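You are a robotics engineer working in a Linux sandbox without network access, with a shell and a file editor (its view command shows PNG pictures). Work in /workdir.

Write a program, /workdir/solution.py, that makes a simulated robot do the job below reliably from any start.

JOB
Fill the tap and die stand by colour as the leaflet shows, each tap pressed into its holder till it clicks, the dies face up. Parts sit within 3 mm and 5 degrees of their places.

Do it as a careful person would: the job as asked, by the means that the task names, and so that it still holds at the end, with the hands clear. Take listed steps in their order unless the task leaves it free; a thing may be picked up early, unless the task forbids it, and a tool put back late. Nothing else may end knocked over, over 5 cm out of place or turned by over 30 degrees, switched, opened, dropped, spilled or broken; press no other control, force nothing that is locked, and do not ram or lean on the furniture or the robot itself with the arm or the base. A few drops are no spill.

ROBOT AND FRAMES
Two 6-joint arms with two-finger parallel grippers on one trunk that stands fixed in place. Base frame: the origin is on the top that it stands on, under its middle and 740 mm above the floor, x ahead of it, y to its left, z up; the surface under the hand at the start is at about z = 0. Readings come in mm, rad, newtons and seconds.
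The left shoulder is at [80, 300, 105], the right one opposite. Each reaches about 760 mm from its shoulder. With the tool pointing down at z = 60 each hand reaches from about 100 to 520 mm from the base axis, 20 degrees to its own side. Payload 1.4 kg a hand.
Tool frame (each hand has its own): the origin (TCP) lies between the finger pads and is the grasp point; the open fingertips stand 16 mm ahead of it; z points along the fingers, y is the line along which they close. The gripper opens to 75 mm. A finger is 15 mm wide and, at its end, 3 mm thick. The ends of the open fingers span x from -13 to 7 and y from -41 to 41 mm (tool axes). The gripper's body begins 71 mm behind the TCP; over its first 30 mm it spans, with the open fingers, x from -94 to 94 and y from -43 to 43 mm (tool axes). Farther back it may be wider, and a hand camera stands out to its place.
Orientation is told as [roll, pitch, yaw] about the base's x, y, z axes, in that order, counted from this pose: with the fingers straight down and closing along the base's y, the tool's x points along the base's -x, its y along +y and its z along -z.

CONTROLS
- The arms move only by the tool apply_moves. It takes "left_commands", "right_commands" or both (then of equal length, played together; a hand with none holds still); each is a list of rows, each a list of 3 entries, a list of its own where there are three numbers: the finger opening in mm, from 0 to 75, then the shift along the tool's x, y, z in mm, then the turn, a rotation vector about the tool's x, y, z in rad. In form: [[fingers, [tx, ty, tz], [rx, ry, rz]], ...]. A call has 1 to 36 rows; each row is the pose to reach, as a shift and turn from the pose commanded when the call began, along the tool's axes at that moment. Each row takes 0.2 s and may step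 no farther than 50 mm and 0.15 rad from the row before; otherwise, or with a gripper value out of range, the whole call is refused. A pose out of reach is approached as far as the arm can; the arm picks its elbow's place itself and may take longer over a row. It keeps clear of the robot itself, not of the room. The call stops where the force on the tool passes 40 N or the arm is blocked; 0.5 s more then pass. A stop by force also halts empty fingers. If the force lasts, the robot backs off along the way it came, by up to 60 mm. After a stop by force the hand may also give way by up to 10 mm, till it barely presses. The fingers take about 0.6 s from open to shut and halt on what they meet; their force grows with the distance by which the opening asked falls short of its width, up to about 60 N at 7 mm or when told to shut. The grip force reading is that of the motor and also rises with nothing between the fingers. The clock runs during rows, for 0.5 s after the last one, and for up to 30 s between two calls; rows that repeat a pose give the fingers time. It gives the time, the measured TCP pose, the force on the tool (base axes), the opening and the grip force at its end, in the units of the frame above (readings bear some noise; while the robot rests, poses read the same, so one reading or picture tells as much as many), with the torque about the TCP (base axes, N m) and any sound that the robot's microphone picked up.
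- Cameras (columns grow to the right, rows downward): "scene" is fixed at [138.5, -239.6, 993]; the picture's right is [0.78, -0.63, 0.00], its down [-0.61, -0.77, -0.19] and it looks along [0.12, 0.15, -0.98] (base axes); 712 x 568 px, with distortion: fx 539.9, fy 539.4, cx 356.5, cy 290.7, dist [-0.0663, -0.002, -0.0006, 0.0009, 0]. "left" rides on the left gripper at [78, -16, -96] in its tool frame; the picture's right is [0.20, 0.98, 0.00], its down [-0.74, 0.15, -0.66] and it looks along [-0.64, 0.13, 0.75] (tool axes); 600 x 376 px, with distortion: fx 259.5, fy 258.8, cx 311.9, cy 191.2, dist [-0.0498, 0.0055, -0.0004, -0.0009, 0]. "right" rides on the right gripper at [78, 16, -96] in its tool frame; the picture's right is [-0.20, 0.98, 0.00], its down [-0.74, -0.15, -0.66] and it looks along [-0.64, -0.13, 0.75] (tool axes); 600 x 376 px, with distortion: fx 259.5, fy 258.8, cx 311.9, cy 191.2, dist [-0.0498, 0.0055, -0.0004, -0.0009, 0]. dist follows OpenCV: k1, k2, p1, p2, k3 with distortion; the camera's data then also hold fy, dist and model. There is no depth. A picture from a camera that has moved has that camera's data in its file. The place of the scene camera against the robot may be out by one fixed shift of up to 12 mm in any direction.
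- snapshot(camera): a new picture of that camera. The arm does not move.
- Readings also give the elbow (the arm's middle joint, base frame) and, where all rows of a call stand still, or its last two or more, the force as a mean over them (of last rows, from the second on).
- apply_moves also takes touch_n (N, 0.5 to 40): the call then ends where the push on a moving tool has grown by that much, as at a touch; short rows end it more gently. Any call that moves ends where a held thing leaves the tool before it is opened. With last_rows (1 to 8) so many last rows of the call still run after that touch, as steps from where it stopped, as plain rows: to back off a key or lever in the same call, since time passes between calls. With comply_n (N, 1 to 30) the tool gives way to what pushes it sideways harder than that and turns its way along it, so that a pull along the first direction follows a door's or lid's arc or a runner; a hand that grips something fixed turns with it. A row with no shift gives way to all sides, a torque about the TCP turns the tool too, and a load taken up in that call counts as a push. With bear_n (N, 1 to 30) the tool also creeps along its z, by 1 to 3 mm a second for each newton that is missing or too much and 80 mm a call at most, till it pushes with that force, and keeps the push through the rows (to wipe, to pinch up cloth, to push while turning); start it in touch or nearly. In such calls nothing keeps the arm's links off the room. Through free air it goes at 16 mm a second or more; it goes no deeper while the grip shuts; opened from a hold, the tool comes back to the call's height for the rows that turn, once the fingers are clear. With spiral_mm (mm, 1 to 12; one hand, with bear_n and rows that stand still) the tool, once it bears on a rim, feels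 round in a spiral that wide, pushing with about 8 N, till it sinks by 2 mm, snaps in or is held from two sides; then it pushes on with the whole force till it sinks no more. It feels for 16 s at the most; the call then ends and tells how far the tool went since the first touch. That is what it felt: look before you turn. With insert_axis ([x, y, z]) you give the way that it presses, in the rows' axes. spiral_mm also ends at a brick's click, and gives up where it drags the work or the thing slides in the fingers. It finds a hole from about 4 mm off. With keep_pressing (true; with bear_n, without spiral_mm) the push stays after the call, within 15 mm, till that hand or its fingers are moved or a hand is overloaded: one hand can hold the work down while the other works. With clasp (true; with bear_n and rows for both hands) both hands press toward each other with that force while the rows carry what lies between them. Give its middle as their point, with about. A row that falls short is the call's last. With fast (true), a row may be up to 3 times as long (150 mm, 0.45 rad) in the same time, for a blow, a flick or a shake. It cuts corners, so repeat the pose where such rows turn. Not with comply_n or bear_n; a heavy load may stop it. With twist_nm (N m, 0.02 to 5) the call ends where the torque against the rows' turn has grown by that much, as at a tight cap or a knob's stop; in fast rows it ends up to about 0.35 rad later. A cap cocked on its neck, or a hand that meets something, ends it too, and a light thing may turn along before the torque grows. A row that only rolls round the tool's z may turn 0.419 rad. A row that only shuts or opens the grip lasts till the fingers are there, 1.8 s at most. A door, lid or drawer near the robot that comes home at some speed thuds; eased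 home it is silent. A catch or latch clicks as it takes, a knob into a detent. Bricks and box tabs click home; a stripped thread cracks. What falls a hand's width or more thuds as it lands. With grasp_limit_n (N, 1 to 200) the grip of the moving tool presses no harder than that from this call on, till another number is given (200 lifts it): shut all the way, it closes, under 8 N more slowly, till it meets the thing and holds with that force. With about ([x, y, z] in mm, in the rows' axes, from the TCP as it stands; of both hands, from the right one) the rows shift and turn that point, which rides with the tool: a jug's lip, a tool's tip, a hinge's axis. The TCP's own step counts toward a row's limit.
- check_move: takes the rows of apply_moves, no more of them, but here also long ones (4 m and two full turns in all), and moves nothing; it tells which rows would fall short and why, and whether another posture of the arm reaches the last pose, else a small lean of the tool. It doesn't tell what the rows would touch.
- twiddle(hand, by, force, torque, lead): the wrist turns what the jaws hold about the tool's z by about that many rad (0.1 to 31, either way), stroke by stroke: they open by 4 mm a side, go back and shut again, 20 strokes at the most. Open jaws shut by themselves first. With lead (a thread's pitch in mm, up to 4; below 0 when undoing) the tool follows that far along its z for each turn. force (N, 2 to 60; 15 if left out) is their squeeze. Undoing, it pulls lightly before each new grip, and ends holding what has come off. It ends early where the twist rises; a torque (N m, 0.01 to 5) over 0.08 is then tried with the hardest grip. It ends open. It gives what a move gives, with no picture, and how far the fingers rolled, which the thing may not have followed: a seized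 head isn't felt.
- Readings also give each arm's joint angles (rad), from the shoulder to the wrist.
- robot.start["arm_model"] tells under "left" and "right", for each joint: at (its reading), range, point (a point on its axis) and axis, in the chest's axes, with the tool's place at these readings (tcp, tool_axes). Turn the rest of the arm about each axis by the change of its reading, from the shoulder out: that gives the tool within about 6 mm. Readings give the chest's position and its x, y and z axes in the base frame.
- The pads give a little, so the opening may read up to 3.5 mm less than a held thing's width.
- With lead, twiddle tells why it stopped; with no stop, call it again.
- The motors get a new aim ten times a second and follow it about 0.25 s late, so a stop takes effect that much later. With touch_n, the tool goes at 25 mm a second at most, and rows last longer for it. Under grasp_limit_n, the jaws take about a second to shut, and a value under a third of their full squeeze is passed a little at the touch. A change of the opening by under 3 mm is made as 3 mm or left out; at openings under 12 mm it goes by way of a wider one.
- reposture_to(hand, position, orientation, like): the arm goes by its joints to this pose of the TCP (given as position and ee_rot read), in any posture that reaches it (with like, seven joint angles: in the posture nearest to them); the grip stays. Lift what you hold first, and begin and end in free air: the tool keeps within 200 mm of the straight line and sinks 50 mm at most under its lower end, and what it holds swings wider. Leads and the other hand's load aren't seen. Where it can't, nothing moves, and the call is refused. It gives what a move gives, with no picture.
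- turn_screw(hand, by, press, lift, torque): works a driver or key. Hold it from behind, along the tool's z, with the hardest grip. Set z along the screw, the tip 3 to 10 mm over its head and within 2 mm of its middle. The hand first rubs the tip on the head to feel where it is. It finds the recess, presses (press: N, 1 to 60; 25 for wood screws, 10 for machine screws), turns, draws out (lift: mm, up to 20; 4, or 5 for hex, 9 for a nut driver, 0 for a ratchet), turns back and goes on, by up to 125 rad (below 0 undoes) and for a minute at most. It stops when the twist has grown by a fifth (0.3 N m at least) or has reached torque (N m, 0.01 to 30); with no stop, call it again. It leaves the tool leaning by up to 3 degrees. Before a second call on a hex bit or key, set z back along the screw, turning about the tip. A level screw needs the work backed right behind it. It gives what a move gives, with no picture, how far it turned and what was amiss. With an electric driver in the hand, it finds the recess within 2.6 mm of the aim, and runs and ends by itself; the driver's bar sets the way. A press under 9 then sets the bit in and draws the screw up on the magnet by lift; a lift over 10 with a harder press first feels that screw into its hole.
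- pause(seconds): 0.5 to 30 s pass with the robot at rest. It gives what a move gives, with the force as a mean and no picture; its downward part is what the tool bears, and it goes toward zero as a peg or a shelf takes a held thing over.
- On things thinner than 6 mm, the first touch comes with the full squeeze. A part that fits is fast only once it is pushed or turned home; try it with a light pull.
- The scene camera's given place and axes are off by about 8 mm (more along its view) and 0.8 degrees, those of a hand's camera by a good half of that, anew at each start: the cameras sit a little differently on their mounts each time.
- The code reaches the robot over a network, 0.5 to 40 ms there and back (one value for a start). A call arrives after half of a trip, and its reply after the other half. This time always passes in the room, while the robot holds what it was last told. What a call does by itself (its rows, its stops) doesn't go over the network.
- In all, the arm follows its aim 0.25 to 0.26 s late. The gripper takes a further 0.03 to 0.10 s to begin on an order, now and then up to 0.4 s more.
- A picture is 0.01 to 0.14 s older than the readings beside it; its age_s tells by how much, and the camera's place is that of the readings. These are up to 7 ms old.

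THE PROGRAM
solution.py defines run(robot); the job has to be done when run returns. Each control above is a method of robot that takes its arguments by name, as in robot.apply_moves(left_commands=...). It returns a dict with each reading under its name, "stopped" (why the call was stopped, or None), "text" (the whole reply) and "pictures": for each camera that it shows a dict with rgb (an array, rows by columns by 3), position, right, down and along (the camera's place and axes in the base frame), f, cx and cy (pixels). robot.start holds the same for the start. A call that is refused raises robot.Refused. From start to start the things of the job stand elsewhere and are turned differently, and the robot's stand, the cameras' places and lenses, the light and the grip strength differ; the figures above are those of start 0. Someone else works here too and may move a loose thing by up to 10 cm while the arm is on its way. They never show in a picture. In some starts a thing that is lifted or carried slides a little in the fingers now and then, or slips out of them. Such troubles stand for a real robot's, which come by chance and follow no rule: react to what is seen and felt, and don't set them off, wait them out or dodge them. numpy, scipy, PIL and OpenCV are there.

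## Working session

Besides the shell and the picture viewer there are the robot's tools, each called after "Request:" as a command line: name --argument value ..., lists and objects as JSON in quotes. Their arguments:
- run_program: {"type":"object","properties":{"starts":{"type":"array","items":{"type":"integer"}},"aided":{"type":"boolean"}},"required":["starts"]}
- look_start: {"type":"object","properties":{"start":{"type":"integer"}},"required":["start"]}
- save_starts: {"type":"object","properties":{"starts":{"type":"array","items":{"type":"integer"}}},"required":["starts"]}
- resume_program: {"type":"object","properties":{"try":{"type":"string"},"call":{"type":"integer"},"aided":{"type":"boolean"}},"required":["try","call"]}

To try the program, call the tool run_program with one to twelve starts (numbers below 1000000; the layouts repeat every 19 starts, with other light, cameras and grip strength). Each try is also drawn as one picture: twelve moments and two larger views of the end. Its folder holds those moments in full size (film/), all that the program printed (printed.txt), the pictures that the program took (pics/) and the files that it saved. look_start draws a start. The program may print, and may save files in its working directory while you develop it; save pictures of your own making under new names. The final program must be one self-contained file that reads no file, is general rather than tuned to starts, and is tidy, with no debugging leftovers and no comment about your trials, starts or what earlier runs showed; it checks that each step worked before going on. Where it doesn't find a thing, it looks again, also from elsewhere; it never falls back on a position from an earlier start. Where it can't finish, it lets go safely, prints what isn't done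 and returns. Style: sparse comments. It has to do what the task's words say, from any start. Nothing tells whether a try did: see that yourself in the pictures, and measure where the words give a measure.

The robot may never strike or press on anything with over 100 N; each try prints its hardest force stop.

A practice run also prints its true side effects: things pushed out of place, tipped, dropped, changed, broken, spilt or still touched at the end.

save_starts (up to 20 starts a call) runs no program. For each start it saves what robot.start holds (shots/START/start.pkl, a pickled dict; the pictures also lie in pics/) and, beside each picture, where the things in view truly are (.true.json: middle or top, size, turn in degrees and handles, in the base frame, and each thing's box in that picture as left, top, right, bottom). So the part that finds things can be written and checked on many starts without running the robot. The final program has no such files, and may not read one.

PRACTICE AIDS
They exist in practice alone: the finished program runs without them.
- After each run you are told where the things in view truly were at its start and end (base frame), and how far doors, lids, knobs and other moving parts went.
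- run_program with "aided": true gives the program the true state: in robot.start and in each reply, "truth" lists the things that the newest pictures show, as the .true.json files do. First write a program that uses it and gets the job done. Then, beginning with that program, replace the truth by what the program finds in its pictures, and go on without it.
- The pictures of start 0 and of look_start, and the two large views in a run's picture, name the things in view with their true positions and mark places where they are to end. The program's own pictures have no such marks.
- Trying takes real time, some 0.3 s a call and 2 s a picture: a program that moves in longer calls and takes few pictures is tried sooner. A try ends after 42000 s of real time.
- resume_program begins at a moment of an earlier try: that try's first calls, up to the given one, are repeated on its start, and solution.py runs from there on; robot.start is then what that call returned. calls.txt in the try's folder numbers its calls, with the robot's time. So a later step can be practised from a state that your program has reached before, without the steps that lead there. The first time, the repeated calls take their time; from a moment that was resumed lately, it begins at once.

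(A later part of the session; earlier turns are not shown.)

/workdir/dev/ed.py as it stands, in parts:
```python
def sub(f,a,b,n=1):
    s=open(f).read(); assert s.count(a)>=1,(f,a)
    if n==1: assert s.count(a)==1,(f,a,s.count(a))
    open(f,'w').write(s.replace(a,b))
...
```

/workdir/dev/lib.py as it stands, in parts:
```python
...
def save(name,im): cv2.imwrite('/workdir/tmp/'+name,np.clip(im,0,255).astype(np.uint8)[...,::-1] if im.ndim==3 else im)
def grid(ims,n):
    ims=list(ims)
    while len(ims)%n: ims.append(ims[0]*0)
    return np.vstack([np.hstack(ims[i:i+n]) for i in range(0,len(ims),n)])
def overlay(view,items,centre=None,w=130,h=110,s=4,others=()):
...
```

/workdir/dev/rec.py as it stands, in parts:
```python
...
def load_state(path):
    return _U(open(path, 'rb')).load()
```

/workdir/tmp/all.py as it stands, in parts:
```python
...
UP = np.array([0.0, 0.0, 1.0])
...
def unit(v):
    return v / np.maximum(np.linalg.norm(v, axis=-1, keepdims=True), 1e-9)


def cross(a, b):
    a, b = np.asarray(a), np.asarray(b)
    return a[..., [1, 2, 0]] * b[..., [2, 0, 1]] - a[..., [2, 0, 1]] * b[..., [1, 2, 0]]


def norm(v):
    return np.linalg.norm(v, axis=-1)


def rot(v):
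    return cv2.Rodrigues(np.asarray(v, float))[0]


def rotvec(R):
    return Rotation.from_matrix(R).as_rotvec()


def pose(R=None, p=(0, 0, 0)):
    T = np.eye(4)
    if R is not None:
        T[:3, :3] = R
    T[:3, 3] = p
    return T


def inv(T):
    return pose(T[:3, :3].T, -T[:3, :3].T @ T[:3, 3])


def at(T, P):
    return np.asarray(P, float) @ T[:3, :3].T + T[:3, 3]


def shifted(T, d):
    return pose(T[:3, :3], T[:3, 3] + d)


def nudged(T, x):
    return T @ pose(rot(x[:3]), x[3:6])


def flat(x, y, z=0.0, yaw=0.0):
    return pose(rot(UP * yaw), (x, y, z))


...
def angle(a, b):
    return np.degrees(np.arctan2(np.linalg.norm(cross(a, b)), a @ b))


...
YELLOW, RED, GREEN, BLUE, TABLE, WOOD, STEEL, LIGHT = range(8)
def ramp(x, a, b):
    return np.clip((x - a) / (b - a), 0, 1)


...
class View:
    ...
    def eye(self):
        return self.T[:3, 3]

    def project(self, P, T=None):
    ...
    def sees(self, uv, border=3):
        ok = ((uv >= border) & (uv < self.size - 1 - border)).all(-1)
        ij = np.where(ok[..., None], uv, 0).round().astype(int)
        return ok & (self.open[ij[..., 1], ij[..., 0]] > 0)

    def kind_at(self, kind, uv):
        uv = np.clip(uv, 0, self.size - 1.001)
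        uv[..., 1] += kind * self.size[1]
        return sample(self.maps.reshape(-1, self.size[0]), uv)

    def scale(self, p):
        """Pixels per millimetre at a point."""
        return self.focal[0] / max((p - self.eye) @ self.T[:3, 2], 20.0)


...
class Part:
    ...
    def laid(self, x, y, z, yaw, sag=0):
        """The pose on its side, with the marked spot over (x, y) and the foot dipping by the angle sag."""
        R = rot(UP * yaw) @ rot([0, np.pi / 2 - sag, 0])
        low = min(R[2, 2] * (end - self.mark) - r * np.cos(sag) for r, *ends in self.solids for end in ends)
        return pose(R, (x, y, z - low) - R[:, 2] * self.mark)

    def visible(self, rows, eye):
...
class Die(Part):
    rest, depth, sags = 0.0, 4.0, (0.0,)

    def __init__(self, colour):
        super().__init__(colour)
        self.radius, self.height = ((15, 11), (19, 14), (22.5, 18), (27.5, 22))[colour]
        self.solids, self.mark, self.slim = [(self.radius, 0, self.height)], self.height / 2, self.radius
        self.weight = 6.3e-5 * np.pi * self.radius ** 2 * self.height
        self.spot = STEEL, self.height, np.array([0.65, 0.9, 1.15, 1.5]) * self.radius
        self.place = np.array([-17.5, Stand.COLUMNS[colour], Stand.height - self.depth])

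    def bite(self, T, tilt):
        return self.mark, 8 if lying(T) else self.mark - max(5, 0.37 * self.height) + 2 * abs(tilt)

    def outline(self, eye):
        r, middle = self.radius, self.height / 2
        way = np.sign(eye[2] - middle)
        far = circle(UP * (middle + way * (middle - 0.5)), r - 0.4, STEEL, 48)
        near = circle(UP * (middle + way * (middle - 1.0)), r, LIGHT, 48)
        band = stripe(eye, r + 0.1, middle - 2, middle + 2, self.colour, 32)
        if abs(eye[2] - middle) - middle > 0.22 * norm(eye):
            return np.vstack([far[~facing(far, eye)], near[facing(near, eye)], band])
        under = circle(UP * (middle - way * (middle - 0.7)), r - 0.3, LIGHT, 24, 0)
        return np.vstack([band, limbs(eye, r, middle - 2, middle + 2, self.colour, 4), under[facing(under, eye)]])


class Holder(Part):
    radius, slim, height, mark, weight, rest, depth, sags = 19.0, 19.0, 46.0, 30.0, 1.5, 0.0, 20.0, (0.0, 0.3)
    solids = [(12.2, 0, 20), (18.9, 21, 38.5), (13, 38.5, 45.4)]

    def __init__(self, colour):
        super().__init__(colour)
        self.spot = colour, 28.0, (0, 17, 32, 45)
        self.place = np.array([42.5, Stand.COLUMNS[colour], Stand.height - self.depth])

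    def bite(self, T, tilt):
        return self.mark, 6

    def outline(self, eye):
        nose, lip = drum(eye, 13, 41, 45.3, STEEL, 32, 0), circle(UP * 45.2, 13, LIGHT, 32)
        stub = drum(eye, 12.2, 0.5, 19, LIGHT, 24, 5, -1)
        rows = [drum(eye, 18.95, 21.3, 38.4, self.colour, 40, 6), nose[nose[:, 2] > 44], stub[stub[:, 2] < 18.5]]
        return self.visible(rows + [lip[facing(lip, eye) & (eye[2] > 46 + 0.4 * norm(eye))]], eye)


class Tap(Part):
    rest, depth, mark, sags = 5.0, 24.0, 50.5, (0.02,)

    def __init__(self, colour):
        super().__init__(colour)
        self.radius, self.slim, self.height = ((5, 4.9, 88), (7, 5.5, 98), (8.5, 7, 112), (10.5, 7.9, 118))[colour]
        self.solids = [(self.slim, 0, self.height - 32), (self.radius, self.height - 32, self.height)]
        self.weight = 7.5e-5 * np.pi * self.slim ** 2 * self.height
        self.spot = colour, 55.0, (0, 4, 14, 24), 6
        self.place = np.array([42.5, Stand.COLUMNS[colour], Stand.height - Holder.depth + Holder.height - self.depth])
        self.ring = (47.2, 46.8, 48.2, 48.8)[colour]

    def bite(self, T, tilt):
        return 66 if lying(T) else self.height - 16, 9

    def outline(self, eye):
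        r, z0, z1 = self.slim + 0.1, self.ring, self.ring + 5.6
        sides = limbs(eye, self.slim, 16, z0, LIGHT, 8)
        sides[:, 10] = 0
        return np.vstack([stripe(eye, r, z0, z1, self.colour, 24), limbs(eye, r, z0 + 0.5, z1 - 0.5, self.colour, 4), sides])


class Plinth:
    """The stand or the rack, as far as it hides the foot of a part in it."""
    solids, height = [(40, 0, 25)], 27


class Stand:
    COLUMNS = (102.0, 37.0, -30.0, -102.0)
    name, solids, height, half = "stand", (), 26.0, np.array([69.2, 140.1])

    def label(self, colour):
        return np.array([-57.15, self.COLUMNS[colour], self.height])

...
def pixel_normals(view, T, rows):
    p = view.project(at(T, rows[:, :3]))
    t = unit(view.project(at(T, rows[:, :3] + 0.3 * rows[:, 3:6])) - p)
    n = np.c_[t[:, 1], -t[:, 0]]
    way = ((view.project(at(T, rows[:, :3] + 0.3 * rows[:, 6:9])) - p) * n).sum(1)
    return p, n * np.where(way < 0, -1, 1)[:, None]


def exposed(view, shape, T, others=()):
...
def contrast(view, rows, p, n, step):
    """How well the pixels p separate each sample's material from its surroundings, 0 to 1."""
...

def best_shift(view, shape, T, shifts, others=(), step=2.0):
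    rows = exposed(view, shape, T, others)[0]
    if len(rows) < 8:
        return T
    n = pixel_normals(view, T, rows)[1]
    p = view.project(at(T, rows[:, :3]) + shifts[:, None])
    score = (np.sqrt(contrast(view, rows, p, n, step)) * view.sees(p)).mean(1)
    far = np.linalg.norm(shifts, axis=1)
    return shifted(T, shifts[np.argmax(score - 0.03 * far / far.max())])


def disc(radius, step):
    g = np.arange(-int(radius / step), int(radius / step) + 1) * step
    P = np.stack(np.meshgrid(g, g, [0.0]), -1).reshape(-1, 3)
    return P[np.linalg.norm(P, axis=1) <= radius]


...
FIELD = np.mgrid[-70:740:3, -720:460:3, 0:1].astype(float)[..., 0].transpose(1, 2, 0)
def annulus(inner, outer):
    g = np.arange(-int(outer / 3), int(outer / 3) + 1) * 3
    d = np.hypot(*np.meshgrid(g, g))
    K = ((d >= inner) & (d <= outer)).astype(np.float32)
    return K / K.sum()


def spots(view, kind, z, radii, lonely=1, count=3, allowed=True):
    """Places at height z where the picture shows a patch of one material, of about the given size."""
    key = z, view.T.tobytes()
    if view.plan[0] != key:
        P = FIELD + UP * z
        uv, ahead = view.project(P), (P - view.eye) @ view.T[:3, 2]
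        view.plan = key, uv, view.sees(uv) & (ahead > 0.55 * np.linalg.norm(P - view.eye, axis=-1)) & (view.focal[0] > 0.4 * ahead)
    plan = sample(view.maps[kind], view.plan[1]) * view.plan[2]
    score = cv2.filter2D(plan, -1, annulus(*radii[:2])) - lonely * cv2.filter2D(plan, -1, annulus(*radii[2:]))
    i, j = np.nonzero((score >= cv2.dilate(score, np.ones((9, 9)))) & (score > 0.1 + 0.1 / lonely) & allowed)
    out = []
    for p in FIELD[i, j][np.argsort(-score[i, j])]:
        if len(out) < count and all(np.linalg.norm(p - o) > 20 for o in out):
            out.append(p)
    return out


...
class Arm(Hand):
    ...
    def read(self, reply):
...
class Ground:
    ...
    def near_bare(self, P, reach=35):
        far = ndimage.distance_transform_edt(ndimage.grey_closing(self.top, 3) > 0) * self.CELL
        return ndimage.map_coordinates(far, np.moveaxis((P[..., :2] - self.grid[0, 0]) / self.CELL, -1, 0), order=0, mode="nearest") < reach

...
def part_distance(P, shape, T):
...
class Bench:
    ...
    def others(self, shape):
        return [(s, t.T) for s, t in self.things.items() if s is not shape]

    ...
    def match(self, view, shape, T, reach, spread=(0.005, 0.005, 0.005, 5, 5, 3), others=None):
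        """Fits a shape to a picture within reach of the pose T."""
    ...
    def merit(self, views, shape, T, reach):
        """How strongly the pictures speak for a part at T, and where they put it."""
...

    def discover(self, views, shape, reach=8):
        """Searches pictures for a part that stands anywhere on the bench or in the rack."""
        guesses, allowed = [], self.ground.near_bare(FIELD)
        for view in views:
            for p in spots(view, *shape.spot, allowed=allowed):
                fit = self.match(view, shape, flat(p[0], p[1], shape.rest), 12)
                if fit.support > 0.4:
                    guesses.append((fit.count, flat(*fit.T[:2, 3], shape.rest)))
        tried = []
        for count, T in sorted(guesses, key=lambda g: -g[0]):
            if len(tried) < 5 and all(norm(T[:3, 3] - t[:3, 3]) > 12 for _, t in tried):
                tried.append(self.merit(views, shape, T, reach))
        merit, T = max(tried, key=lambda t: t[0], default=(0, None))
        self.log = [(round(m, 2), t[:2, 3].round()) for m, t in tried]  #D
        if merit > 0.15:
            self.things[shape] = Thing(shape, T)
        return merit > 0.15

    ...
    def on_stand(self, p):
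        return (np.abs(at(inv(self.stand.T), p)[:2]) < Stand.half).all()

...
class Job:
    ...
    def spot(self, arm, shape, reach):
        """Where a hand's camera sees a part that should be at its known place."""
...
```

View /workdir/tmp/a.png

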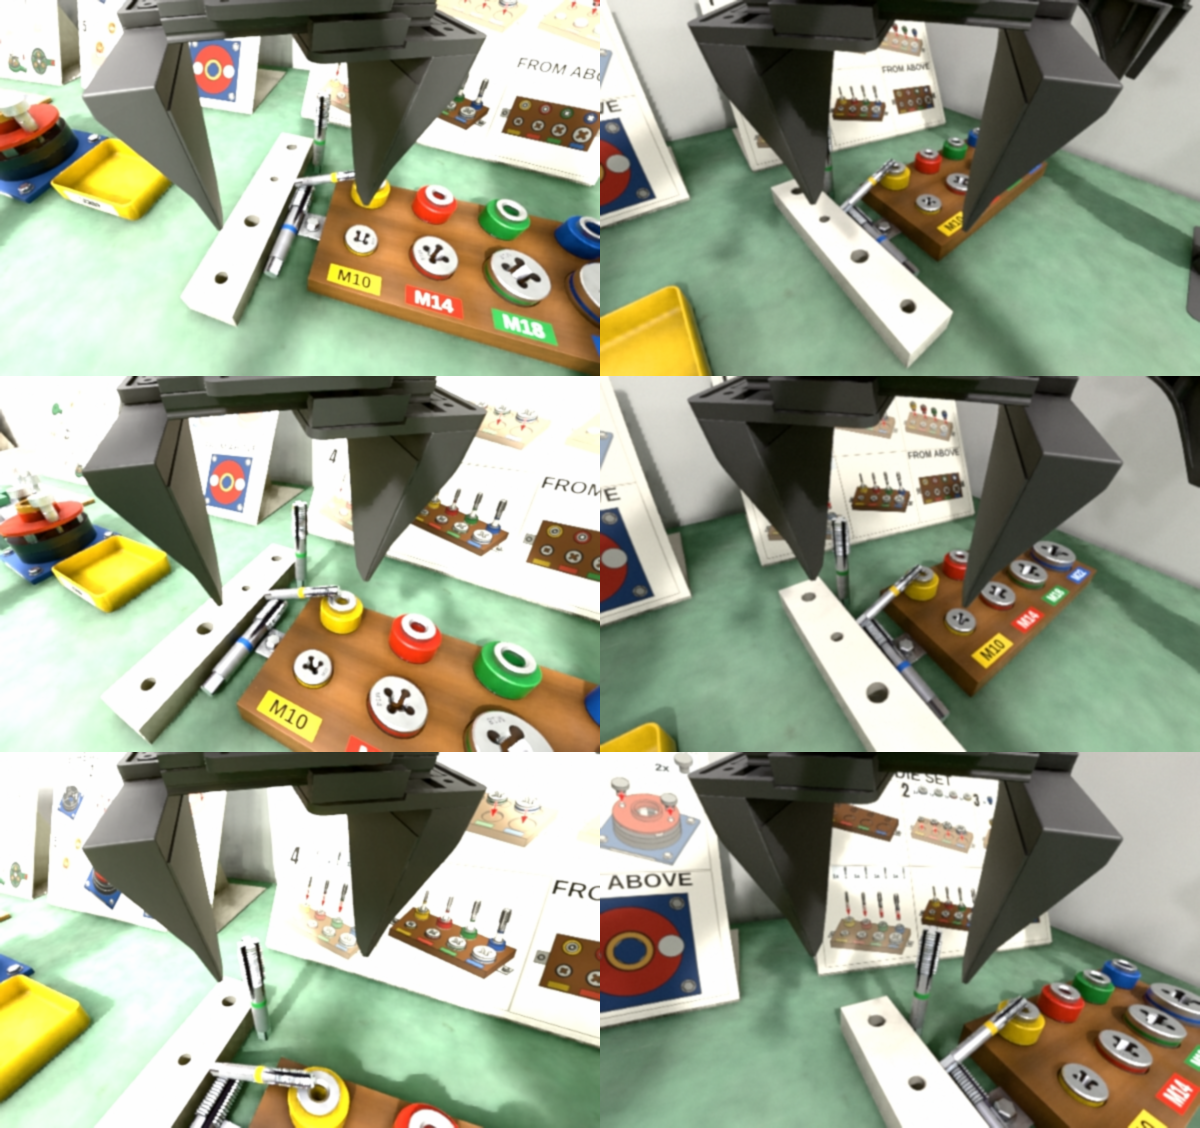

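```bash
cd /workdir && for d in runs/*; do if [ -f $d/notes.txt ]; then n=$(grep -c . $d/notes.txt); s=$(grep -B30 -e 'left the' -e 'slipped' -e 'leaves' $d/notes.txt | grep -E '^ *[0-9]+ (yellow|red|green|blue) ' | tail -3 | awk '{print $1,$2,$3}' | tr '\n' ';'); sl=$(grep -c SLID $d/notes.txt); echo "$d lines $n slid $sl slip: $s"; fi; done; grep -h REMARK runs/*/notes.txt | sed 's/^ *[0-9]* //' | sed 's/[0-9.]\+/N/g' | sort | uniq -c | sort -rn | cut -c1-200 | head -20
```

```text
runs/010_start95 lines 450 slid 0 slip: 
runs/011_start95 lines 160 slid 0 slip: 
runs/012_start95 lines 0 slid 0 slip: 
runs/012_start96 lines 0 slid 0 slip: 
runs/013_start95 lines 632 slid 15 slip: 
runs/014_start200 lines 20 slid 0 slip: 
runs/014_start201 lines 20 slid 0 slip: 
runs/014_start202 lines 20 slid 0 slip: 
runs/014_start203 lines 20 slid 0 slip: 
runs/015_start200 lines 125 slid 1 slip: 125 blue die;
runs/015_start201 lines 40 slid 0 slip: 
runs/015_start202 lines 983 slid 2 slip: 
runs/015_start203 lines 191 slid 1 slip: 190 red holder;
runs/016_start210 lines 0 slid 0 slip: 
runs/016_start215 lines 0 slid 0 slip: 
runs/016_start217 lines 0 slid 0 slip: 
runs/016_start223 lines 0 slid 0 slip: 
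runs/016_start224 lines 0 slid 0 slip: 
runs/017_start230 lines 453 slid 0 slip: 
runs/017_start234 lines 387 slid 0 slip: 
runs/017_start239 lines 408 slid 0 slip: 
runs/017_start245 lines 405 slid 0 slip: 
runs/018_start253 lines 518 slid 3 slip: 70 green die;
runs/018_start257 lines 542 slid 0 slip: 
runs/018_start258 lines 499 slid 2 slip: 
runs/018_start264 lines 450 slid 2 slip: 
runs/019_start258 lines 43 slid 0 slip: 
     20 REMARK None ['head pan, tilt: [-N, N]']
     19 REMARK None ['heard: snap']
      3 REMARK stopped in row N (right hand): the held thing left the tool; the commanded pose is now the measured one ['stopped in row N (right hand): the held thing left the tool; the commanded pose
      3 REMARK None ['right hand out of reach, approached as far as the arm can: row N (row N: the arm would meet the other arm; short by N mm and N rad)']
      2 REMARK None ['the right forearm leant on something, up to N N']
      1 REMARK stopped in row N (right hand): the force on the tool passed its limit at N N (the readings are from after the stop); the commanded pose is now the measured one ['stops so far: N, the ha
      1 REMARK None ['the right forearm leant on something, up to N N', 'head pan, tilt: [-N, N]']
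      1 REMARK None ['heard: pop']
      1 REMARK None ["right hand out of reach, approached as far as the arm can: row N (row N: the arm would meet the robot's body; short by N mm and N rad)"]
```

```bash
cd /workdir && cat src/c_arm.py
```

```text
# ---------------------------------------------------------------- the arms

class Camera:
    """The fixed camera, with the error of its given pose."""

    def __init__(self):
        self.x = np.zeros(6)
        self.mean, self.info = np.zeros(6), np.diag(1 / np.array([0.012] * 3 + [9, 9, 14]) ** 2)

    def camera(self, state):
        return nudged(state, self.x)

    def sensitivity(self, state, p):
        return rigid_sensitivity(self.camera(state), p)


def rigid_sensitivity(T, p):
    """Turn, and shift at p, per turn and shift along the axes of T."""
    R = T[:3, :3]
    return np.block([[R, np.zeros((3, 3))], [cross(R.T, p - T[:3, 3]).T, R]])


class Hand:
    """Where a hand truly is: joint offsets, sag, backlash, the camera's seat and the base's lean, learnt from pictures."""
    SPREAD = np.array([0.03] * 6 + [0.002, 0.002, 0.01, 0.01, 0.01, 0.01] + [0.003] + [0.008] * 3 + [4, 4, 6] + [0.004, 0.007, 0.001, 1.5, 2, 1.5])

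    def __init__(self, start, side):
        self.side = side
        self.chain, self.motors = (Chain(start["arm_model"][side], np.array(start["chest position"], float)) for _ in range(2))
        self.mean, self.info = np.zeros(25), np.diag(1 / self.SPREAD ** 2)
        self.mean[[1, 20]] = 0.012, -0.018
        self.x = self.mean.copy()
        reading = pose(Rotation.from_euler("xyz", start[side + "_ee_rot"]).as_matrix() @ DOWN, start[side + "_position"])
        self.seat = inv(reading) @ View(start["pictures"][side]).T

    @property
    def x(self):
        return self._x

    @x.setter
    def x(self, x):
        base = flat(*self.chain.base)
        self._x, self.chain.lean = x, nudged(base, x[19:]) @ inv(base)

    @property
    def mount(self):
        return nudged(self.seat, self.x[13:19])

    def terms(self, q, way):
        weight = self.chain.weight(q)
        return np.c_[np.eye(6), np.diag(weight - (0, 4, 5, 0, 0, 0)), np.clip(weight / 0.05 - np.multiply(way, (1, 0, 0, 0, 0, 1)), -1, 1)]

    def true_joints(self, q, way):
        return q + self.terms(q, way) @ self.x[:13]

    def camera(self, state):
        return self.chain.fk(self.true_joints(*state)) @ self.mount

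    def sensitivity(self, state, p):
        T, points, axes = self.chain.links(self.true_joints(*state))
        joints = np.vstack([axes.T, cross(axes, p - points).T])
        return np.c_[joints @ self.terms(*state), rigid_sensitivity(T @ self.mount, p), rigid_sensitivity(flat(*self.chain.base), p)]

    def fit_mount(self, views):
        """Finds the camera's seat from the fingers' outline in pictures, given as (view, gap)."""
        info, x = np.diag(1 / self.SPREAD[13:19] ** 2), np.zeros(6)
        for view, gap in views:
            keep, view.T, view.open = (view.T, view.open), nudged(self.seat, x), np.ones_like(view.open)
            cov = np.linalg.inv(info)
            reach = 3 * np.sqrt(cov[3, 3]) + 1
            shifts = np.vstack([disc(reach, 0.8) + UP * z * reach for z in (-1, -0.5, 0, 0.5, 1)]) @ view.T[:3, :3].T
            S = rigid_sensitivity(view.T, np.zeros(3))
            fit = Fit(view, Fingers(gap), best_shift(view, Fingers(gap), np.eye(4), shifts), S @ cov @ S.T * 4)
            if fit.support > 0.45:
                seen = inv(self.seat) @ inv(fit.T) @ view.T
                gain = S.T @ fit.info @ S
                x = np.linalg.solve(info + gain, info @ x + gain @ np.r_[rotvec(seen[:3, :3]), seen[:3, 3]])
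                info = info + gain
            view.T, view.open = keep
        self.x[13:19] = self.mean[13:19] = x
        self.info[13:19, 13:19] = info

    def mask(self, view, gap):
        for hull in Fingers(gap).hulls():
            uv = np.clip(view.project(hull, self.mount), -2000, 2000)
            cv2.fillConvexPoly(view.open, cv2.convexHull(uv.round().astype(np.int32)), 0)
        view.open = cv2.erode(view.open, np.ones((7, 7), np.uint8))


class Arm(Hand):
    """Moves one arm in joint space, leading each joint by its friction and by the load."""
    STIFFNESS = np.array([80, 80, 80, 10, 10, 10]) * 1e3
    FRICTION = np.array([6, 13, 17, 14, 12, 17]) * 1e-3
    BREAKAWAY = np.array([13, 33, 26, 25, 20, 18]) * 1e-3
    SCATTER = np.array([2.5, 4, 4.5, 2, 1.5, 2]) * 1e-3
    LINK_BALLS, UPPER_BALLS, BODY_BALLS = 8, 12, 21

    def __init__(self, robot, side):
        super().__init__(robot.start, side)
        self.robot, self.opening, self.load, self.clicked = robot, 75.0, None, False
        self.stick, self.kick = self.FRICTION.copy(), np.tile(self.BREAKAWAY, (2, 1))
        self.way, self.doubt = np.zeros(6), np.ones(6)
        self.read(robot.start)
        self.aim = self.q.copy()

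    def read(self, reply):
        q = np.array(reply[self.side + "_joint angles"])[JOINTS]
        T = self.motors.fk(q)
        R = Rotation.from_euler("xyz", reply[self.side + "_ee_rot"]).as_matrix() @ DOWN
        w = 1 / np.array([0.15] * 3 + [8e-4] * 3)
        miss = np.r_[reply[self.side + "_position"] - T[:3, 3], rotvec(R @ T[:3, :3].T)] * w
        A = self.motors.jacobian(q) * w[:, None]
        self.q = q + np.linalg.solve(A.T @ A + np.eye(6) / 7e-4 ** 2, A.T @ miss)
        self.gap, self.reply = reply[self.side + "_finger_gap"], reply
        self.clicked = self.clicked or any(word in str(reply.get("heard")) for word in ("snap", "click"))
        remark(reply)  #D

    @property
    def posture(self):
        return self.true_joints(self.q, self.way)

    @property
    def T(self):
        return self.chain.fk(self.posture)

    def lookout(self, heading, radius, z, turn, tilt):
        heading, turn = -np.sign(self.chain.base[1]) * np.radians([heading, turn])
        p = self.chain.base + radius * np.array([np.cos(heading), np.sin(heading)])
        return pose(tool_rot(heading + turn, np.radians(tilt)), (*p, z))

    @property
    def parking(self):
        return self.lookout(-5, 190, 185, 0, 10)

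    def readings_for(self, q):
        return q - self.terms(q, 0) @ self.x[:13]

    def spring(self, q, force, point):
        """The lead of the joints' aims that makes a point of the tool exert a force."""
        return self.chain.jacobian(q, point)[:3].T @ force / self.STIFFNESS

    def sag(self, q):
        return 0 if self.load is None else self.spring(q, UP * self.load[0], self.load[1])

    def send(self, aims):
        limits = self.motors.limits
        aims = np.clip(aims, limits[:, 0] + 0.002, limits[:, 1] - 0.002)
        poses = [self.motors.fk(self.aim)]
        for T in map(self.motors.fk, aims):
            last = poses[-1]
            n = int(max(norm(T[:3, 3] - last[:3, 3]) / 48, norm(rotvec(T[:3, :3] @ last[:3, :3].T)) / 0.14)) + 1
            poses += [between(last, T, (i + 1) / n) for i in range(n)]
        for i in range(0, len(poses) - 1, 36):
            steps = [inv(poses[i]) @ T for T in poses[i + 1:i + 37]]
            rows = [[self.opening, D[:3, 3].tolist(), rotvec(D[:3, :3]).tolist()] for D in steps]
            try:
                self.read(self.robot.apply_moves(**{self.side + "_commands": rows}))
            except self.robot.Refused:
                raise Snag("the move was refused")
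            if self.reply["stopped"] or "out of reach" in self.reply["text"]:
                self.aim, self.doubt = self.q + self.sag(self.q), np.ones(6)
                raise Snag("the arm was stopped")
        self.aim = aims[-1]
        if self.load and self.gap < 3:
            raise Snag("the part slipped out")

    def follow(self, path, free=True):
        """Leads the joints along a path of readings; in free air, what they then lack corrects the leads."""
        last = turn = self.q
        way, rub, aims = np.zeros(6), np.zeros(6), []
        for q in path:
            moving, sign = np.abs(q - last) > 3e-4, np.sign(q - last)
            turn = np.where(moving & (sign * way < 0), last, turn)
            way, rub = np.where(moving, sign, way), np.where(moving, sign * self.stick, rub)
            last = np.where(moving, q, last)
            aims.append(last + rub + self.sag(q))
        self.send(aims + aims[-1:])
        moved = (self.q - turn) * way > 4e-3
        self.way = np.where(moved, way, self.way)
        if free:
            surplus = (self.aim - self.q - self.sag(self.q) - way * self.stick) * moved
            self.aim = self.aim - (0.3 + 0.55 * self.doubt) * surplus
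            self.stick = np.clip(self.stick + 0.1 * np.clip(surplus * way, -0.01, 0.01), 0.5 * self.FRICTION, 1.7 * self.FRICTION)
            self.doubt = np.where(moved, 0.55 * self.doubt, self.doubt)

    def run(self, corners):
        """Goes through true postures along straight lines in joint space, easing into each."""
        last, path = self.q, []
        for q in map(self.readings_for, corners):
            length = max(np.abs(q - last).max() / 0.11, norm(self.chain.fk(last)[:3, 3] - self.chain.fk(q)[:3, 3]) / 32)
            f = np.linspace(0, 1, int(length * 1.25) + 3)[1:]
            path += [last + (q - last) * x for x in 0.5 * f + 0.5 * np.sin(f * np.pi / 2)]
            last = q
        self.follow(path)

    def slide(self, T, step=12.0, free=True):
        """Goes to a true pose along a straight line, as far as it is within reach."""
        A = self.T
        n = int(max(norm(A[:3, 3] - T[:3, 3]) / step, norm(rotvec(A[:3, :3] @ T[:3, :3].T)) / 0.08)) + 1
        path = list(itertools.takewhile(lambda q: q is not None, (self.chain.ik(between(A, T, f)) for f in np.linspace(0, 1, n + 1))))
        if len(path) > 1:
            self.follow([self.q + self.readings_for(q) - self.readings_for(path[0]) for q in path[1:]], free)

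    def pulse(self, step):
        """Brief pulls move joints by less than the jump with which they break loose under a steady one."""
        q, way = self.q, np.sign(step)
        rest, index = q + self.sag(q), ((way > 0).astype(int), np.arange(6))
        self.send([rest + way * self.kick[index] + step / 0.8, rest + step])
        gone = (self.q - q) * way
        lack = np.abs(step) - gone + 0.004 * (gone < 0.25 * np.abs(step))
        self.kick[index] += 0.7 * np.abs(way) * np.clip(lack, -0.01, 0.01)
        self.kick = np.clip(self.kick, 0.3 * self.BREAKAWAY, 2.2 * self.BREAKAWAY)

    def settle(self, point, goal, sideways, upward, along=UP, tries=5):
        """Brings a point of the tool near a goal, moving as few joints as will do; errors are measured across `along`."""
        W = np.array([[1, 0, -along[0] / along[2]], [0, 1, -along[1] / along[2]], [0, 0, sideways / upward]])
        misses = []
        for _ in range(tries):
            miss, J = W @ (goal - at(self.T, point)), W @ self.chain.jacobian(self.posture, point)[:3]
            misses.append(max(norm(miss[:2]), abs(miss[2])))
            if misses[-1] < sideways or len(misses) > 2 and min(misses) > max(2.5, 0.8 * misses[0]):
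                break
            choices = []
            for joints in (list(c) for n in (1, 2, 3) for c in itertools.combinations(range(5), n)):
                A, step = J[:, joints], np.zeros(6)
                step[joints] = np.linalg.solve(A.T @ A + np.eye(len(joints)) * 30 ** 2, A.T @ miss)
                scatter = ((A * self.SCATTER[joints]) ** 2).sum()
                choices.append((norm(miss - J @ step) ** 2 + norm(30 * step) ** 2 + 0.5 * scatter, step))
            step = min(choices, key=lambda c: c[0])[1]
            q = self.q  #D
            if np.abs(step).max() > 0.025:
                self.follow([self.q + step])
            else:
                self.pulse(step)
            say("    pulse", miss, step * 1e3, (self.q - q) * 1e3)  #D

    def descent(self, point):
        """The way a point of the tool goes when the shoulder alone moves, per millimetre of height."""
        way = self.chain.jacobian(self.posture, point)[:3, 1]
        return way / way[2]

    def dip(self, point, z):
        """Lowers a point of the tool to a height by the shoulder alone; what it meets is touched lightly."""
        lever = self.chain.jacobian(self.posture, point)[2, 1]
        self.follow([self.q + np.eye(6)[1] * (z - at(self.T, point)[2]) / lever], free=False)

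    def press(self, point, first, last):
        """Changes a downward push at a point of the tool smoothly between two forces."""
        forces = np.linspace(first, last, int(abs(last - first) / 3.5) + 2)[1:]
        self.send([self.q + self.spring(self.q, -UP * force, point) for force in np.r_[forces, last]])

    def grip(self, opening):
        self.opening = float(np.clip(opening, 0, 75))
        self.send([self.aim] * 2)

    def balls(self, Q, gap, held=None):
        """Spheres that cover the arm, for each true posture: the held part first, then fingers, hand and links."""
        side = np.sign(self.seat[1, 3])
        hand = Fingers(gap).balls() + [(x, y, -82, 22) for x in (-73, -44, -15) for y in (-24, 0, 24)]
        hand += [(85, 17 * side, -104, 20), (52, 11 * side, -111, 13), (20, 5 * side, -116, 13), (-44, 0, -120, 38)]
        if held:
            shape, T = held
            hand = [(*at(T, p[:3]), p[3]) for p in cover(shape)] + hand
        P, frames, hand = self.chain.point, self.chain.frames(Q), np.array(hand, float)
        groups = [(5, at(self.chain.tool, hand[:, :3])), (3, np.array([P[4] - (21, 0, 0), self.chain.wrist])), (2, np.linspace(P[3], P[2], 6))]
        centres = [p @ frames[j][:, :3, :3].transpose(0, 2, 1) + frames[j][:, None, :3, 3] for j, p in groups]
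        return np.concatenate(centres, 1), np.r_[hand[:, 3], [40] * self.LINK_BALLS]

    def bones(self, Q):
        """The base column and the upper arm as capsules."""
        P, frames = self.chain.point, self.chain.frames(Q)
        shoulder, elbow = (frames[1][:, :3, :3] @ P[j] + frames[1][:, :3, 3] for j in (1, 2))
        return [(np.tile(P[0] * (1, 1, 0), (len(Q), 1)), shoulder, 52), (shoulder, elbow, 36)]


def cover(shape):
    balls = []
    for r, z0, z1 in shape.solids:
        size = min(r, (z1 - z0) / 2)
        turns = np.arange(8) * np.pi / 4 if r > size + 2 else [0]
        balls += [((r - size) * np.cos(a), (r - size) * np.sin(a), z, size)
                  for z in np.linspace(z0 + size, z1 - size, int((z1 - z0) / 2 / size)) for a in turns]
    return balls


class Thing:
    """A shape at the place where it rests."""

    def __init__(self, shape, T):
        self.shape, self.T = shape, T


class Sighting:
    """A thing's pose as one picture gave it, relative to the camera."""
    FLOOR = np.array([0.004] * 3 + [0.5] * 3)

    def __init__(self, thing, fit):
        self.source, self.state, self.thing = fit.view.source, fit.view.state, thing
        self.relative = inv(fit.camera) @ fit.T
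        if isinstance(thing.shape, Stand):
            self.info = np.linalg.inv(np.linalg.inv(fit.info + np.diag([1e-2] * 3 + [1e-4] * 3)) + np.diag(self.FLOOR ** 2))
        else:
            self.info = np.zeros((6, 6))
            self.info[3:, 3:] = np.linalg.inv(np.linalg.inv(fit.info[3:, 3:] * 0.5 + np.eye(3) * 1e-4) + np.eye(3) * 0.8 ** 2)


def adjust(sightings, rounds=5):
    """Refits the cameras' errors and the things' places on the bench to all sightings."""
    sources = list({id(s.source): s.source for s in sightings}.values())
    things = list({id(s.thing): s.thing for s in sightings}.values())
    edges_at = np.cumsum([0] + [len(s.x) for s in sources] + [3] * len(things))
    span = {id(o): slice(a, b) for o, a, b in zip(sources + things, edges_at, edges_at[1:])}
    for turn in range(rounds):
        H, g = np.eye(edges_at[-1]) * 1e-6, np.zeros(edges_at[-1])
        for s in sources:
            i = span[id(s)]
            H[i, i] += s.info
            g[i] += s.info @ (s.x - s.mean)
        for s in sightings:
            seen, T = s.source.camera(s.state) @ s.relative, s.thing.T
            back = np.kron(np.eye(2), seen[:3, :3].T)
            e = back @ np.r_[rotvec(seen[:3, :3] @ T[:3, :3].T), seen[:3, 3] - T[:3, 3]]
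            A = np.zeros((6, len(g)))
            A[:, span[id(s.source)]] = back @ s.source.sensitivity(s.state, seen[:3, 3])
            A[:, span[id(s.thing)]] = -back[:, [3, 4, 2]]
            s.miss, s.error = e, np.sqrt(e @ s.info @ e)
            W = s.info / (1 + (s.error / (4 + 30 * 0.3 ** turn * (rounds > 3))) ** 2)
            H += A.T @ W @ A
            g += A.T @ W @ e
        step = -np.linalg.solve(H, g)
        for s in sources:
            s.x = s.x + step[span[id(s)]]
        for t in things:
            dx, dy, yaw = step[span[id(t)]]
            t.T = pose(rot(UP * yaw * isinstance(t.shape, Stand)) @ t.T[:3, :3], t.T[:3, 3] + (dx, dy, 0))
```

```bash
cd /workdir && export OMP_NUM_THREADS=1 OPENBLAS_NUM_THREADS=1 && cat > dev/t51.py <<'EOF'
exec(open('/workdir/dev/lib.py').read())
job=load_state(sys.argv[1])
V=job.dev_views
ims=[overlay(V[i],[],np.array([385,-40,25.]),150,130,3) for i in (0,2,4,3,5,7)]
save('a.png',grid(ims,3))
EOF
python3 dev/t51.py runs/019_start258/state_78.pkl
```

```text
(no output)
```

View /workdir/tmp/a.png

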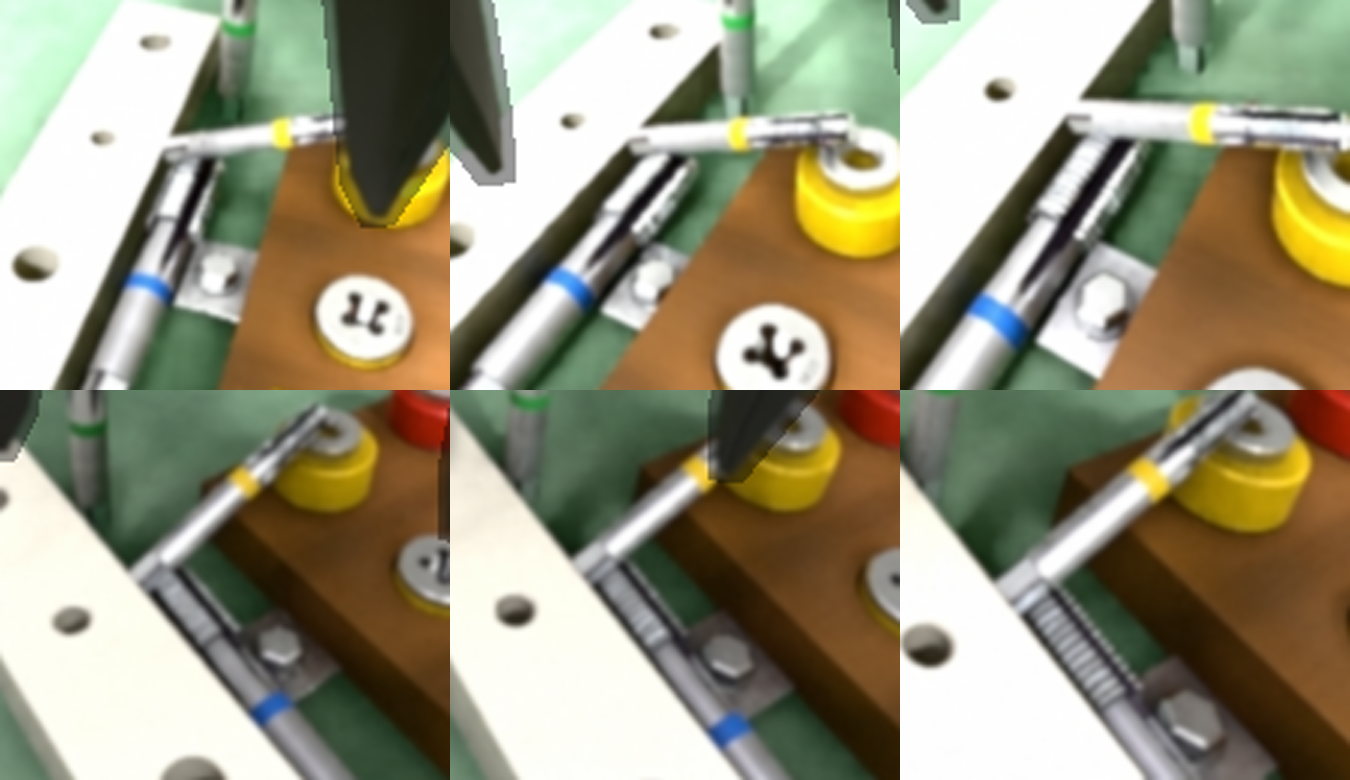

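```bash
cd /workdir && export OMP_NUM_THREADS=1 OPENBLAS_NUM_THREADS=1 && rm -rf tmp/src_v3 && cp -r src tmp/src_v3 && cat dev/ed.py && cat > tmp/x.py <<'EOF'
exec(open('/workdir/dev/ed.py').read())
sub(B,'''def best_shift(view, shape, T, shifts, others=(), step=2.0):
    rows = exposed(view, shape, T, others)[0]
    if len(rows) < 8:
        return T
    n = pixel_normals(view, T, rows)[1]
    p = view.project(at(T, rows[:, :3]) + shifts[:, None])
    score = (np.sqrt(contrast(view, rows, p, n, step)) * view.sees(p)).mean(1)
    far = np.linalg.norm(shifts, axis=1)
    return shifted(T, shifts[np.argmax(score - 0.03 * far / far.max())])
''','''def scan(view, shape, T, shifts, others=()):
    """How well a picture shows a shape's edges, for each shift of its pose."""
    rows = exposed(view, shape, T, others)[0]
    if len(rows) < 8:
        return np.zeros(len(shifts))
    p = view.project(at(T, rows[:, :3]) + shifts[:, None])
    return (np.sqrt(contrast(view, rows, p, pixel_normals(view, T, rows)[1], 2.0)) * view.sees(p)).mean(1)


def best_shift(view, shape, T, shifts, others=()):
    return shifted(T, shifts[np.argmax(scan(view, shape, T, shifts, others) - 0.03 * norm(shifts) / norm(shifts).max())])
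''')
sub(B,'''def spots(view, kind, z, radii, lonely=1, count=3, allowed=True):
    """Places at height z where the picture shows a patch of one material, of about the given size."""
''','''def patches(view, kind, z, radii, lonely=1):
    """Over the bench at height z, how well the picture shows a patch of one material, of about the given size."""
''')
sub(B,'''    score = cv2.filter2D(plan, -1, annulus(*radii[:2])) - lonely * cv2.filter2D(plan, -1, annulus(*radii[2:]))
    i, j = np.nonzero((score >= cv2.dilate(score, np.ones((9, 9)))) & (score > 0.1 + 0.1 / lonely) & allowed)
    out = []
    for p in FIELD[i, j][np.argsort(-score[i, j])]:
        if len(out) < count and all(np.linalg.norm(p - o) > 20 for o in out):
            out.append(p)
    return out
''','''    return cv2.filter2D(plan, -1, annulus(*radii[:2])) - lonely * cv2.filter2D(plan, -1, annulus(*radii[2:]))


def peaks(score, places, count, allowed):
    i, j = np.nonzero((score >= cv2.dilate(score, np.ones((9, 9)))) & allowed)
    out = []
    for p in places[i, j][np.argsort(-score[i, j])]:
        if len(out) < count and all(norm(p - o) > 20 for o in out):
            out.append(p)
    return out


def spots(view, kind, z, radii, lonely=1, count=3, allowed=True):
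    score = patches(view, kind, z, radii, lonely)
    return peaks(score, FIELD, count, (score > 0.1 + 0.1 / lonely) & allowed)


@functools.cache
def attitudes(step):
    """Turns that lead a part's axis every way, about a step apart."""
    return [rot(UP * yaw) @ rot([0, lean, 0]) for lean in np.linspace(0, np.pi, 2 * int(np.pi / 2 / step) + 1)
            for yaw in np.linspace(0, 2 * np.pi, int(2 * np.pi * np.sin(lean) / step) + 1, endpoint=False)]
''')
sub(B,'''        R = rot(UP * yaw) @ rot([0, np.pi / 2 - sag, 0])
        low = min(R[2, 2] * (end - self.mark) - r * np.cos(sag) for r, *ends in self.solids for end in ends)
        return pose(R, (x, y, z - low) - R[:, 2] * self.mark)
''','''        T = pose(rot(UP * yaw) @ rot([0, np.pi / 2 - sag, 0]))
        return shifted(T, (x, y, z - self.lowest(T)) - T[:3, 2] * (1, 1, 0) * self.mark)

    def lowest(self, T):
        return T[2, 3] + min(T[2, 2] * end - r * norm(T[:2, 2]) for r, *ends in self.solids for end in ends)

    def likeness(self, view, T):
        return 1.0
''')
sub(B,"    rest, depth, sags = 0.0, 4.0, (0.0,)\n","    rest, depth, sags, turn_step = 0.0, 4.0, (0.0,), np.inf\n")
sub(B,"    radius, slim, height, mark, weight, rest, depth, sags = 19.0, 19.0, 46.0, 30.0, 1.5, 0.0, 20.0, (0.0, 0.3)\n",
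"    radius, slim, height, mark, weight = 19.0, 19.0, 46.0, 30.0, 1.5\n    rest, depth, sags, turn_step = 0.0, 20.0, (0.0, 0.3, -np.pi / 2), 0.3\n")
sub(B,"    rest, depth, mark, sags = 5.0, 24.0, 50.5, (0.02,)\n","    rest, depth, mark, sags, turn_step = 5.0, 24.0, 50.5, (0.02,), 0.17\n")
sub(B,'''self.colour, 4), sides])
''','''self.colour, 4), sides])

    def likeness(self, view, T):
        """Whether there is metal on both sides of the ring: smooth below it and fluted above."""
        across = unit(cross(T[:3, 2], view.eye - T[:3, 3])) * self.slim * np.linspace(-0.7, 0.7, 7)[:, None]
        along = np.array([[18], [self.height - 27]]) + np.arange(0, 23, 2)
        uv = view.project(at(T, UP * along[..., None])[:, :, None] + across)
        light = view.kind_at(LIGHT, uv)
        rough = np.abs(np.diff(light, 2, 2)).mean((1, 2)) + np.abs(np.diff(light, 1, 1)).mean((1, 2))
        other = np.max([view.kind_at(kind, uv[:, :, 2:5]) for kind in (TABLE, WOOD, self.colour)], 0).mean((1, 2)).max()
        self.dbg = rough, other  #D
        return ramp(other, 0.8, 0.3) * (0.6 + 0.4 * ramp(rough[1] / (rough[0] + 0.01), 0.6, 1.5) * view.sees(uv).mean())
''')
sub(E,'''    def discover(self, views, shape, reach=8):''','''    def refine(self, views, shape, T):
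        """One pose from several pictures, each of which may be a little out."""
        for reach in (8, 3, 0):
            H, g = np.diag(1 / np.square([0.25] * 3 + [10] * 3)), np.zeros(6)
            for view in views:
                fit = self.match(view, shape, T, reach, [0.07] * 3 + [4] * 3)
                if fit.support > 0.35:
                    info = np.linalg.inv(np.linalg.inv(fit.info + np.eye(6) * 1e-4) + np.diag(np.square([0.015] * 3 + [1.2] * 3)))
                    D = inv(T) @ fit.T
                    H, g = H + info, g + info @ np.r_[rotvec(D[:3, :3]), D[:3, 3]]
            T = nudged(T, np.linalg.solve(H, g))
        return T

    def rested(self, shape, T):
        """The pose near T in which a part rests on a flat top or in a seat; T itself where it leans on something."""
        mark, ends = at(T, UP * shape.mark), [UP * 0, UP * shape.height]
        levels = (Stand.height, shape.place[2]) if self.on_stand(mark) else (0, shape.rest)
        poses = [flat(*mark[:2], z) for z in levels]
        poses += [shape.laid(*mark[:2], levels[0], np.arctan2(T[1, 2], T[0, 2]), sag) for sag in shape.sags]
        misses = [norm(at(P, ends) - at(T, ends)).max() for P in poses]
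        return poses[np.argmin(misses)] if min(misses) < 4 else T

    def hunt(self, views, shape):
        """Poses in which a fallen part may be: at each unexplained patch of its material, the attitude that shows best."""
        kind, height, radii = shape.spot[:3]
        levels, shifts = np.arange(5, 90, 5), disc(0.3 * shape.slim + 1.6, 0.15 * shape.slim + 0.75)
        score = np.array([sum(np.maximum(patches(view, kind, z, radii), 0) for view in views) * (1 - z / 800) for z in levels])
        places, score = FIELD + UP * levels[score.argmax(0)][..., None], score.max(0)
        allowed = (score > 0.25) & self.ground.near_bare(FIELD, 90)
        allowed &= norm((places - at(self.stand.T, self.stand.shape.label(shape.colour))) / (12, 26, 12)) > 1
        for other, T in self.others(shape):
            if kind in (other.colour, STEEL):
                allowed &= part_distance(places, other, T) > 3
        for p in peaks(score, places, 4, allowed):
            poses = [pose(R, p - R[:, 2] * (height - shape.rest)) for R in attitudes(shape.turn_step)]
            poses = [T for T in poses if shape.lowest(T) > -10]
            near = sorted((view for view in views if view.sees(view.project(p))), key=lambda view: -view.scale(p))[:3]
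            if poses and near:
                T = max(poses, key=lambda T: sum(scan(view, shape, T, shifts).max() * shape.likeness(view, T) for view in near))
                yield self.rested(shape, self.refine(near, shape, T))

    def discover(self, views, shape, reach=8):''')
EOF
python3 tmp/x.py && cat > dev/t52.py <<'EOF'
exec(open('/workdir/dev/lib.py').read())
job=load_state(sys.argv[1]); b=job.bench
V=job.dev_views; sets=eval(sys.argv[3]); ims=[]
for s in [b.shapes[i] for i in eval(sys.argv[2])]:
    b.things.pop(s,None)
    for S in sets:
        t=time.time(); views=[V[i] for i in S]; R=[]
        for T in b.hunt(views,s):
            m=b.merit(views,s,T,3)[0]; lk=[]
            for v in views: lk.append(round(float(s.likeness(v,T)),2))
            R.append((m,T,lk))
        R.sort(key=lambda r:-r[0])
        print(s.name,S,'%.1fs'%(time.time()-t))
        for m,T,lk in R[:2]: print('   %.2f'%m,at(T,UP*s.height/2).round(),'tilt %d yaw %d'%(angle(T[:3,2],UP),np.degrees(np.arctan2(T[1,2],T[0,2]))),lk)
EOF
python3 dev/t52.py runs/019_start258/state_78.pkl "(8,10,11,9)" "[(0,),(2,3),(4,5,8),(0,2,4)]"
```

```text
def sub(f,a,b,n=1):
    s=open(f).read(); assert s.count(a)>=1,(f,a)
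    if n==1: assert s.count(a)==1,(f,a,s.count(a))
    open(f,'w').write(s.replace(a,b))
def cut(f,a,b,new):
    s=open(f).read(); i=s.index(a); j=s.index(b,i) if b else len(s)
    open(f,'w').write(s[:i]+new+s[j:])
A,B,C,D,E,F,G=['/workdir/src/'+n+'.py' for n in 'a_geom b_vision c_arm d_space e_bench f_plan g_job'.split()]
yellow tap (0,) 1.0s
   0.13 [ 623. -302.   13.] tilt 100 yaw 66 [0.45]
   0.12 [ 640. -320.    6.] tilt 88 yaw 87 [0.92]
yellow tap (2, 3) 2.5s
   0.02 [387. 150.   6.] tilt 88 yaw -3 [0.0, 0.0]
   -0.02 [ 335. -214.   27.] tilt 102 yaw 88 [0.0, 0.6]
yellow tap (4, 5, 8) 3.7s
   0.04 [ 609. -149.   46.] tilt 75 yaw 84 [0.98, 0.06, 0.14]
   -0.01 [ 355. -211.   22.] tilt 50 yaw -119 [0.0, 1.0, 0.78]
yellow tap (0, 2, 4) 3.3s
   -0.14 [396. -81.  17.] tilt 59 yaw 0 [0.0, 0.0, 0.0]
   -0.16 [ 580. -288.   31.] tilt 59 yaw 64 [0.8, 0.79, 0.75]
green tap (0,) 0.8s
   0.29 [ 308. -256.   18.] tilt 77 yaw -94 [0.49]
   0.16 [ 317. -220.   -1.] tilt 93 yaw 87 [0.95]
green tap (2, 3) 1.6s
   0.29 [454. -30.  61.] tilt 0 yaw 0 [1.0, 1.0]
   0.22 [482. -15.  30.] tilt 54 yaw 26 [1.0, 0.22]
green tap (4, 5, 8) 2.0s
   0.43 [455. -29.  61.] tilt 0 yaw 0 [1.0, 1.0, 1.0]
   0.00 [ 406. -268.    5.] tilt 90 yaw -136 [0.0, 0.56, 0.0]
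green tap (0, 2, 4) 2.5s
   0.46 [457. -27.  56.] tilt 0 yaw 0 [0.49, 1.0, 1.0]
   -0.01 [ 425. -262.    5.] tilt 90 yaw 165 [0.69, 0.22, 0.0]
blue tap (0,) 0.9s
   0.26 [358. -21.  -1.] tilt 88 yaw -1 [1.0]
   -0.07 [ 553. -208.   81.] tilt 49 yaw 161 [1.0]
blue tap (2, 3) 2.1s
   0.72 [349. -26.  13.] tilt 87 yaw -1 [1.0, 1.0]
   0.29 [579. 188.  21.] tilt 109 yaw 54 [0.25, 0.26]
blue tap (4, 5, 8) 2.9s
   0.70 [349. -27.  16.] tilt 88 yaw -1 [0.96, 1.0, 1.0]
   0.31 [ 302. -296.   36.] tilt 88 yaw -90 [0.6, 0.0, 0.0]
blue tap (0, 2, 4) 2.7s
   1.34 [350. -25.  12.] tilt 84 yaw -2 [1.0, 1.0, 0.97]
   0.01 [290. 319.  -3.] tilt 101 yaw -86 [0.0, 0.0, 0.0]
red tap (0,) 1.1s
   0.00 [ 302. -178.   35.] tilt 51 yaw -106 [0.4]
   -0.01 [ 639. -335.    2.] tilt 95 yaw -38 [0.0]
red tap (2, 3) 2.8s
   0.15 [ 590. -173.   73.] tilt 146 yaw -166 [0.56, 0.99]
   -0.05 [ 561. -298.   44.] tilt 36 yaw -147 [0.85, 0.85]
red tap (4, 5, 8) 4.3s
   0.28 [ 599. -175.   73.] tilt 137 yaw -108 [0.82, 1.0, 0.94]
   0.18 [ 586. -160.   52.] tilt 45 yaw -45 [0.85, 0.98, 0.9]
red tap (0, 2, 4) 3.4s
   0.37 [ 580. -310.   29.] tilt 64 yaw 148 [0.81, 0.74, 0.6]
   -0.14 [370. 349.  84.] tilt 94 yaw -118 [0.0, 1.0, 0.94]
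```

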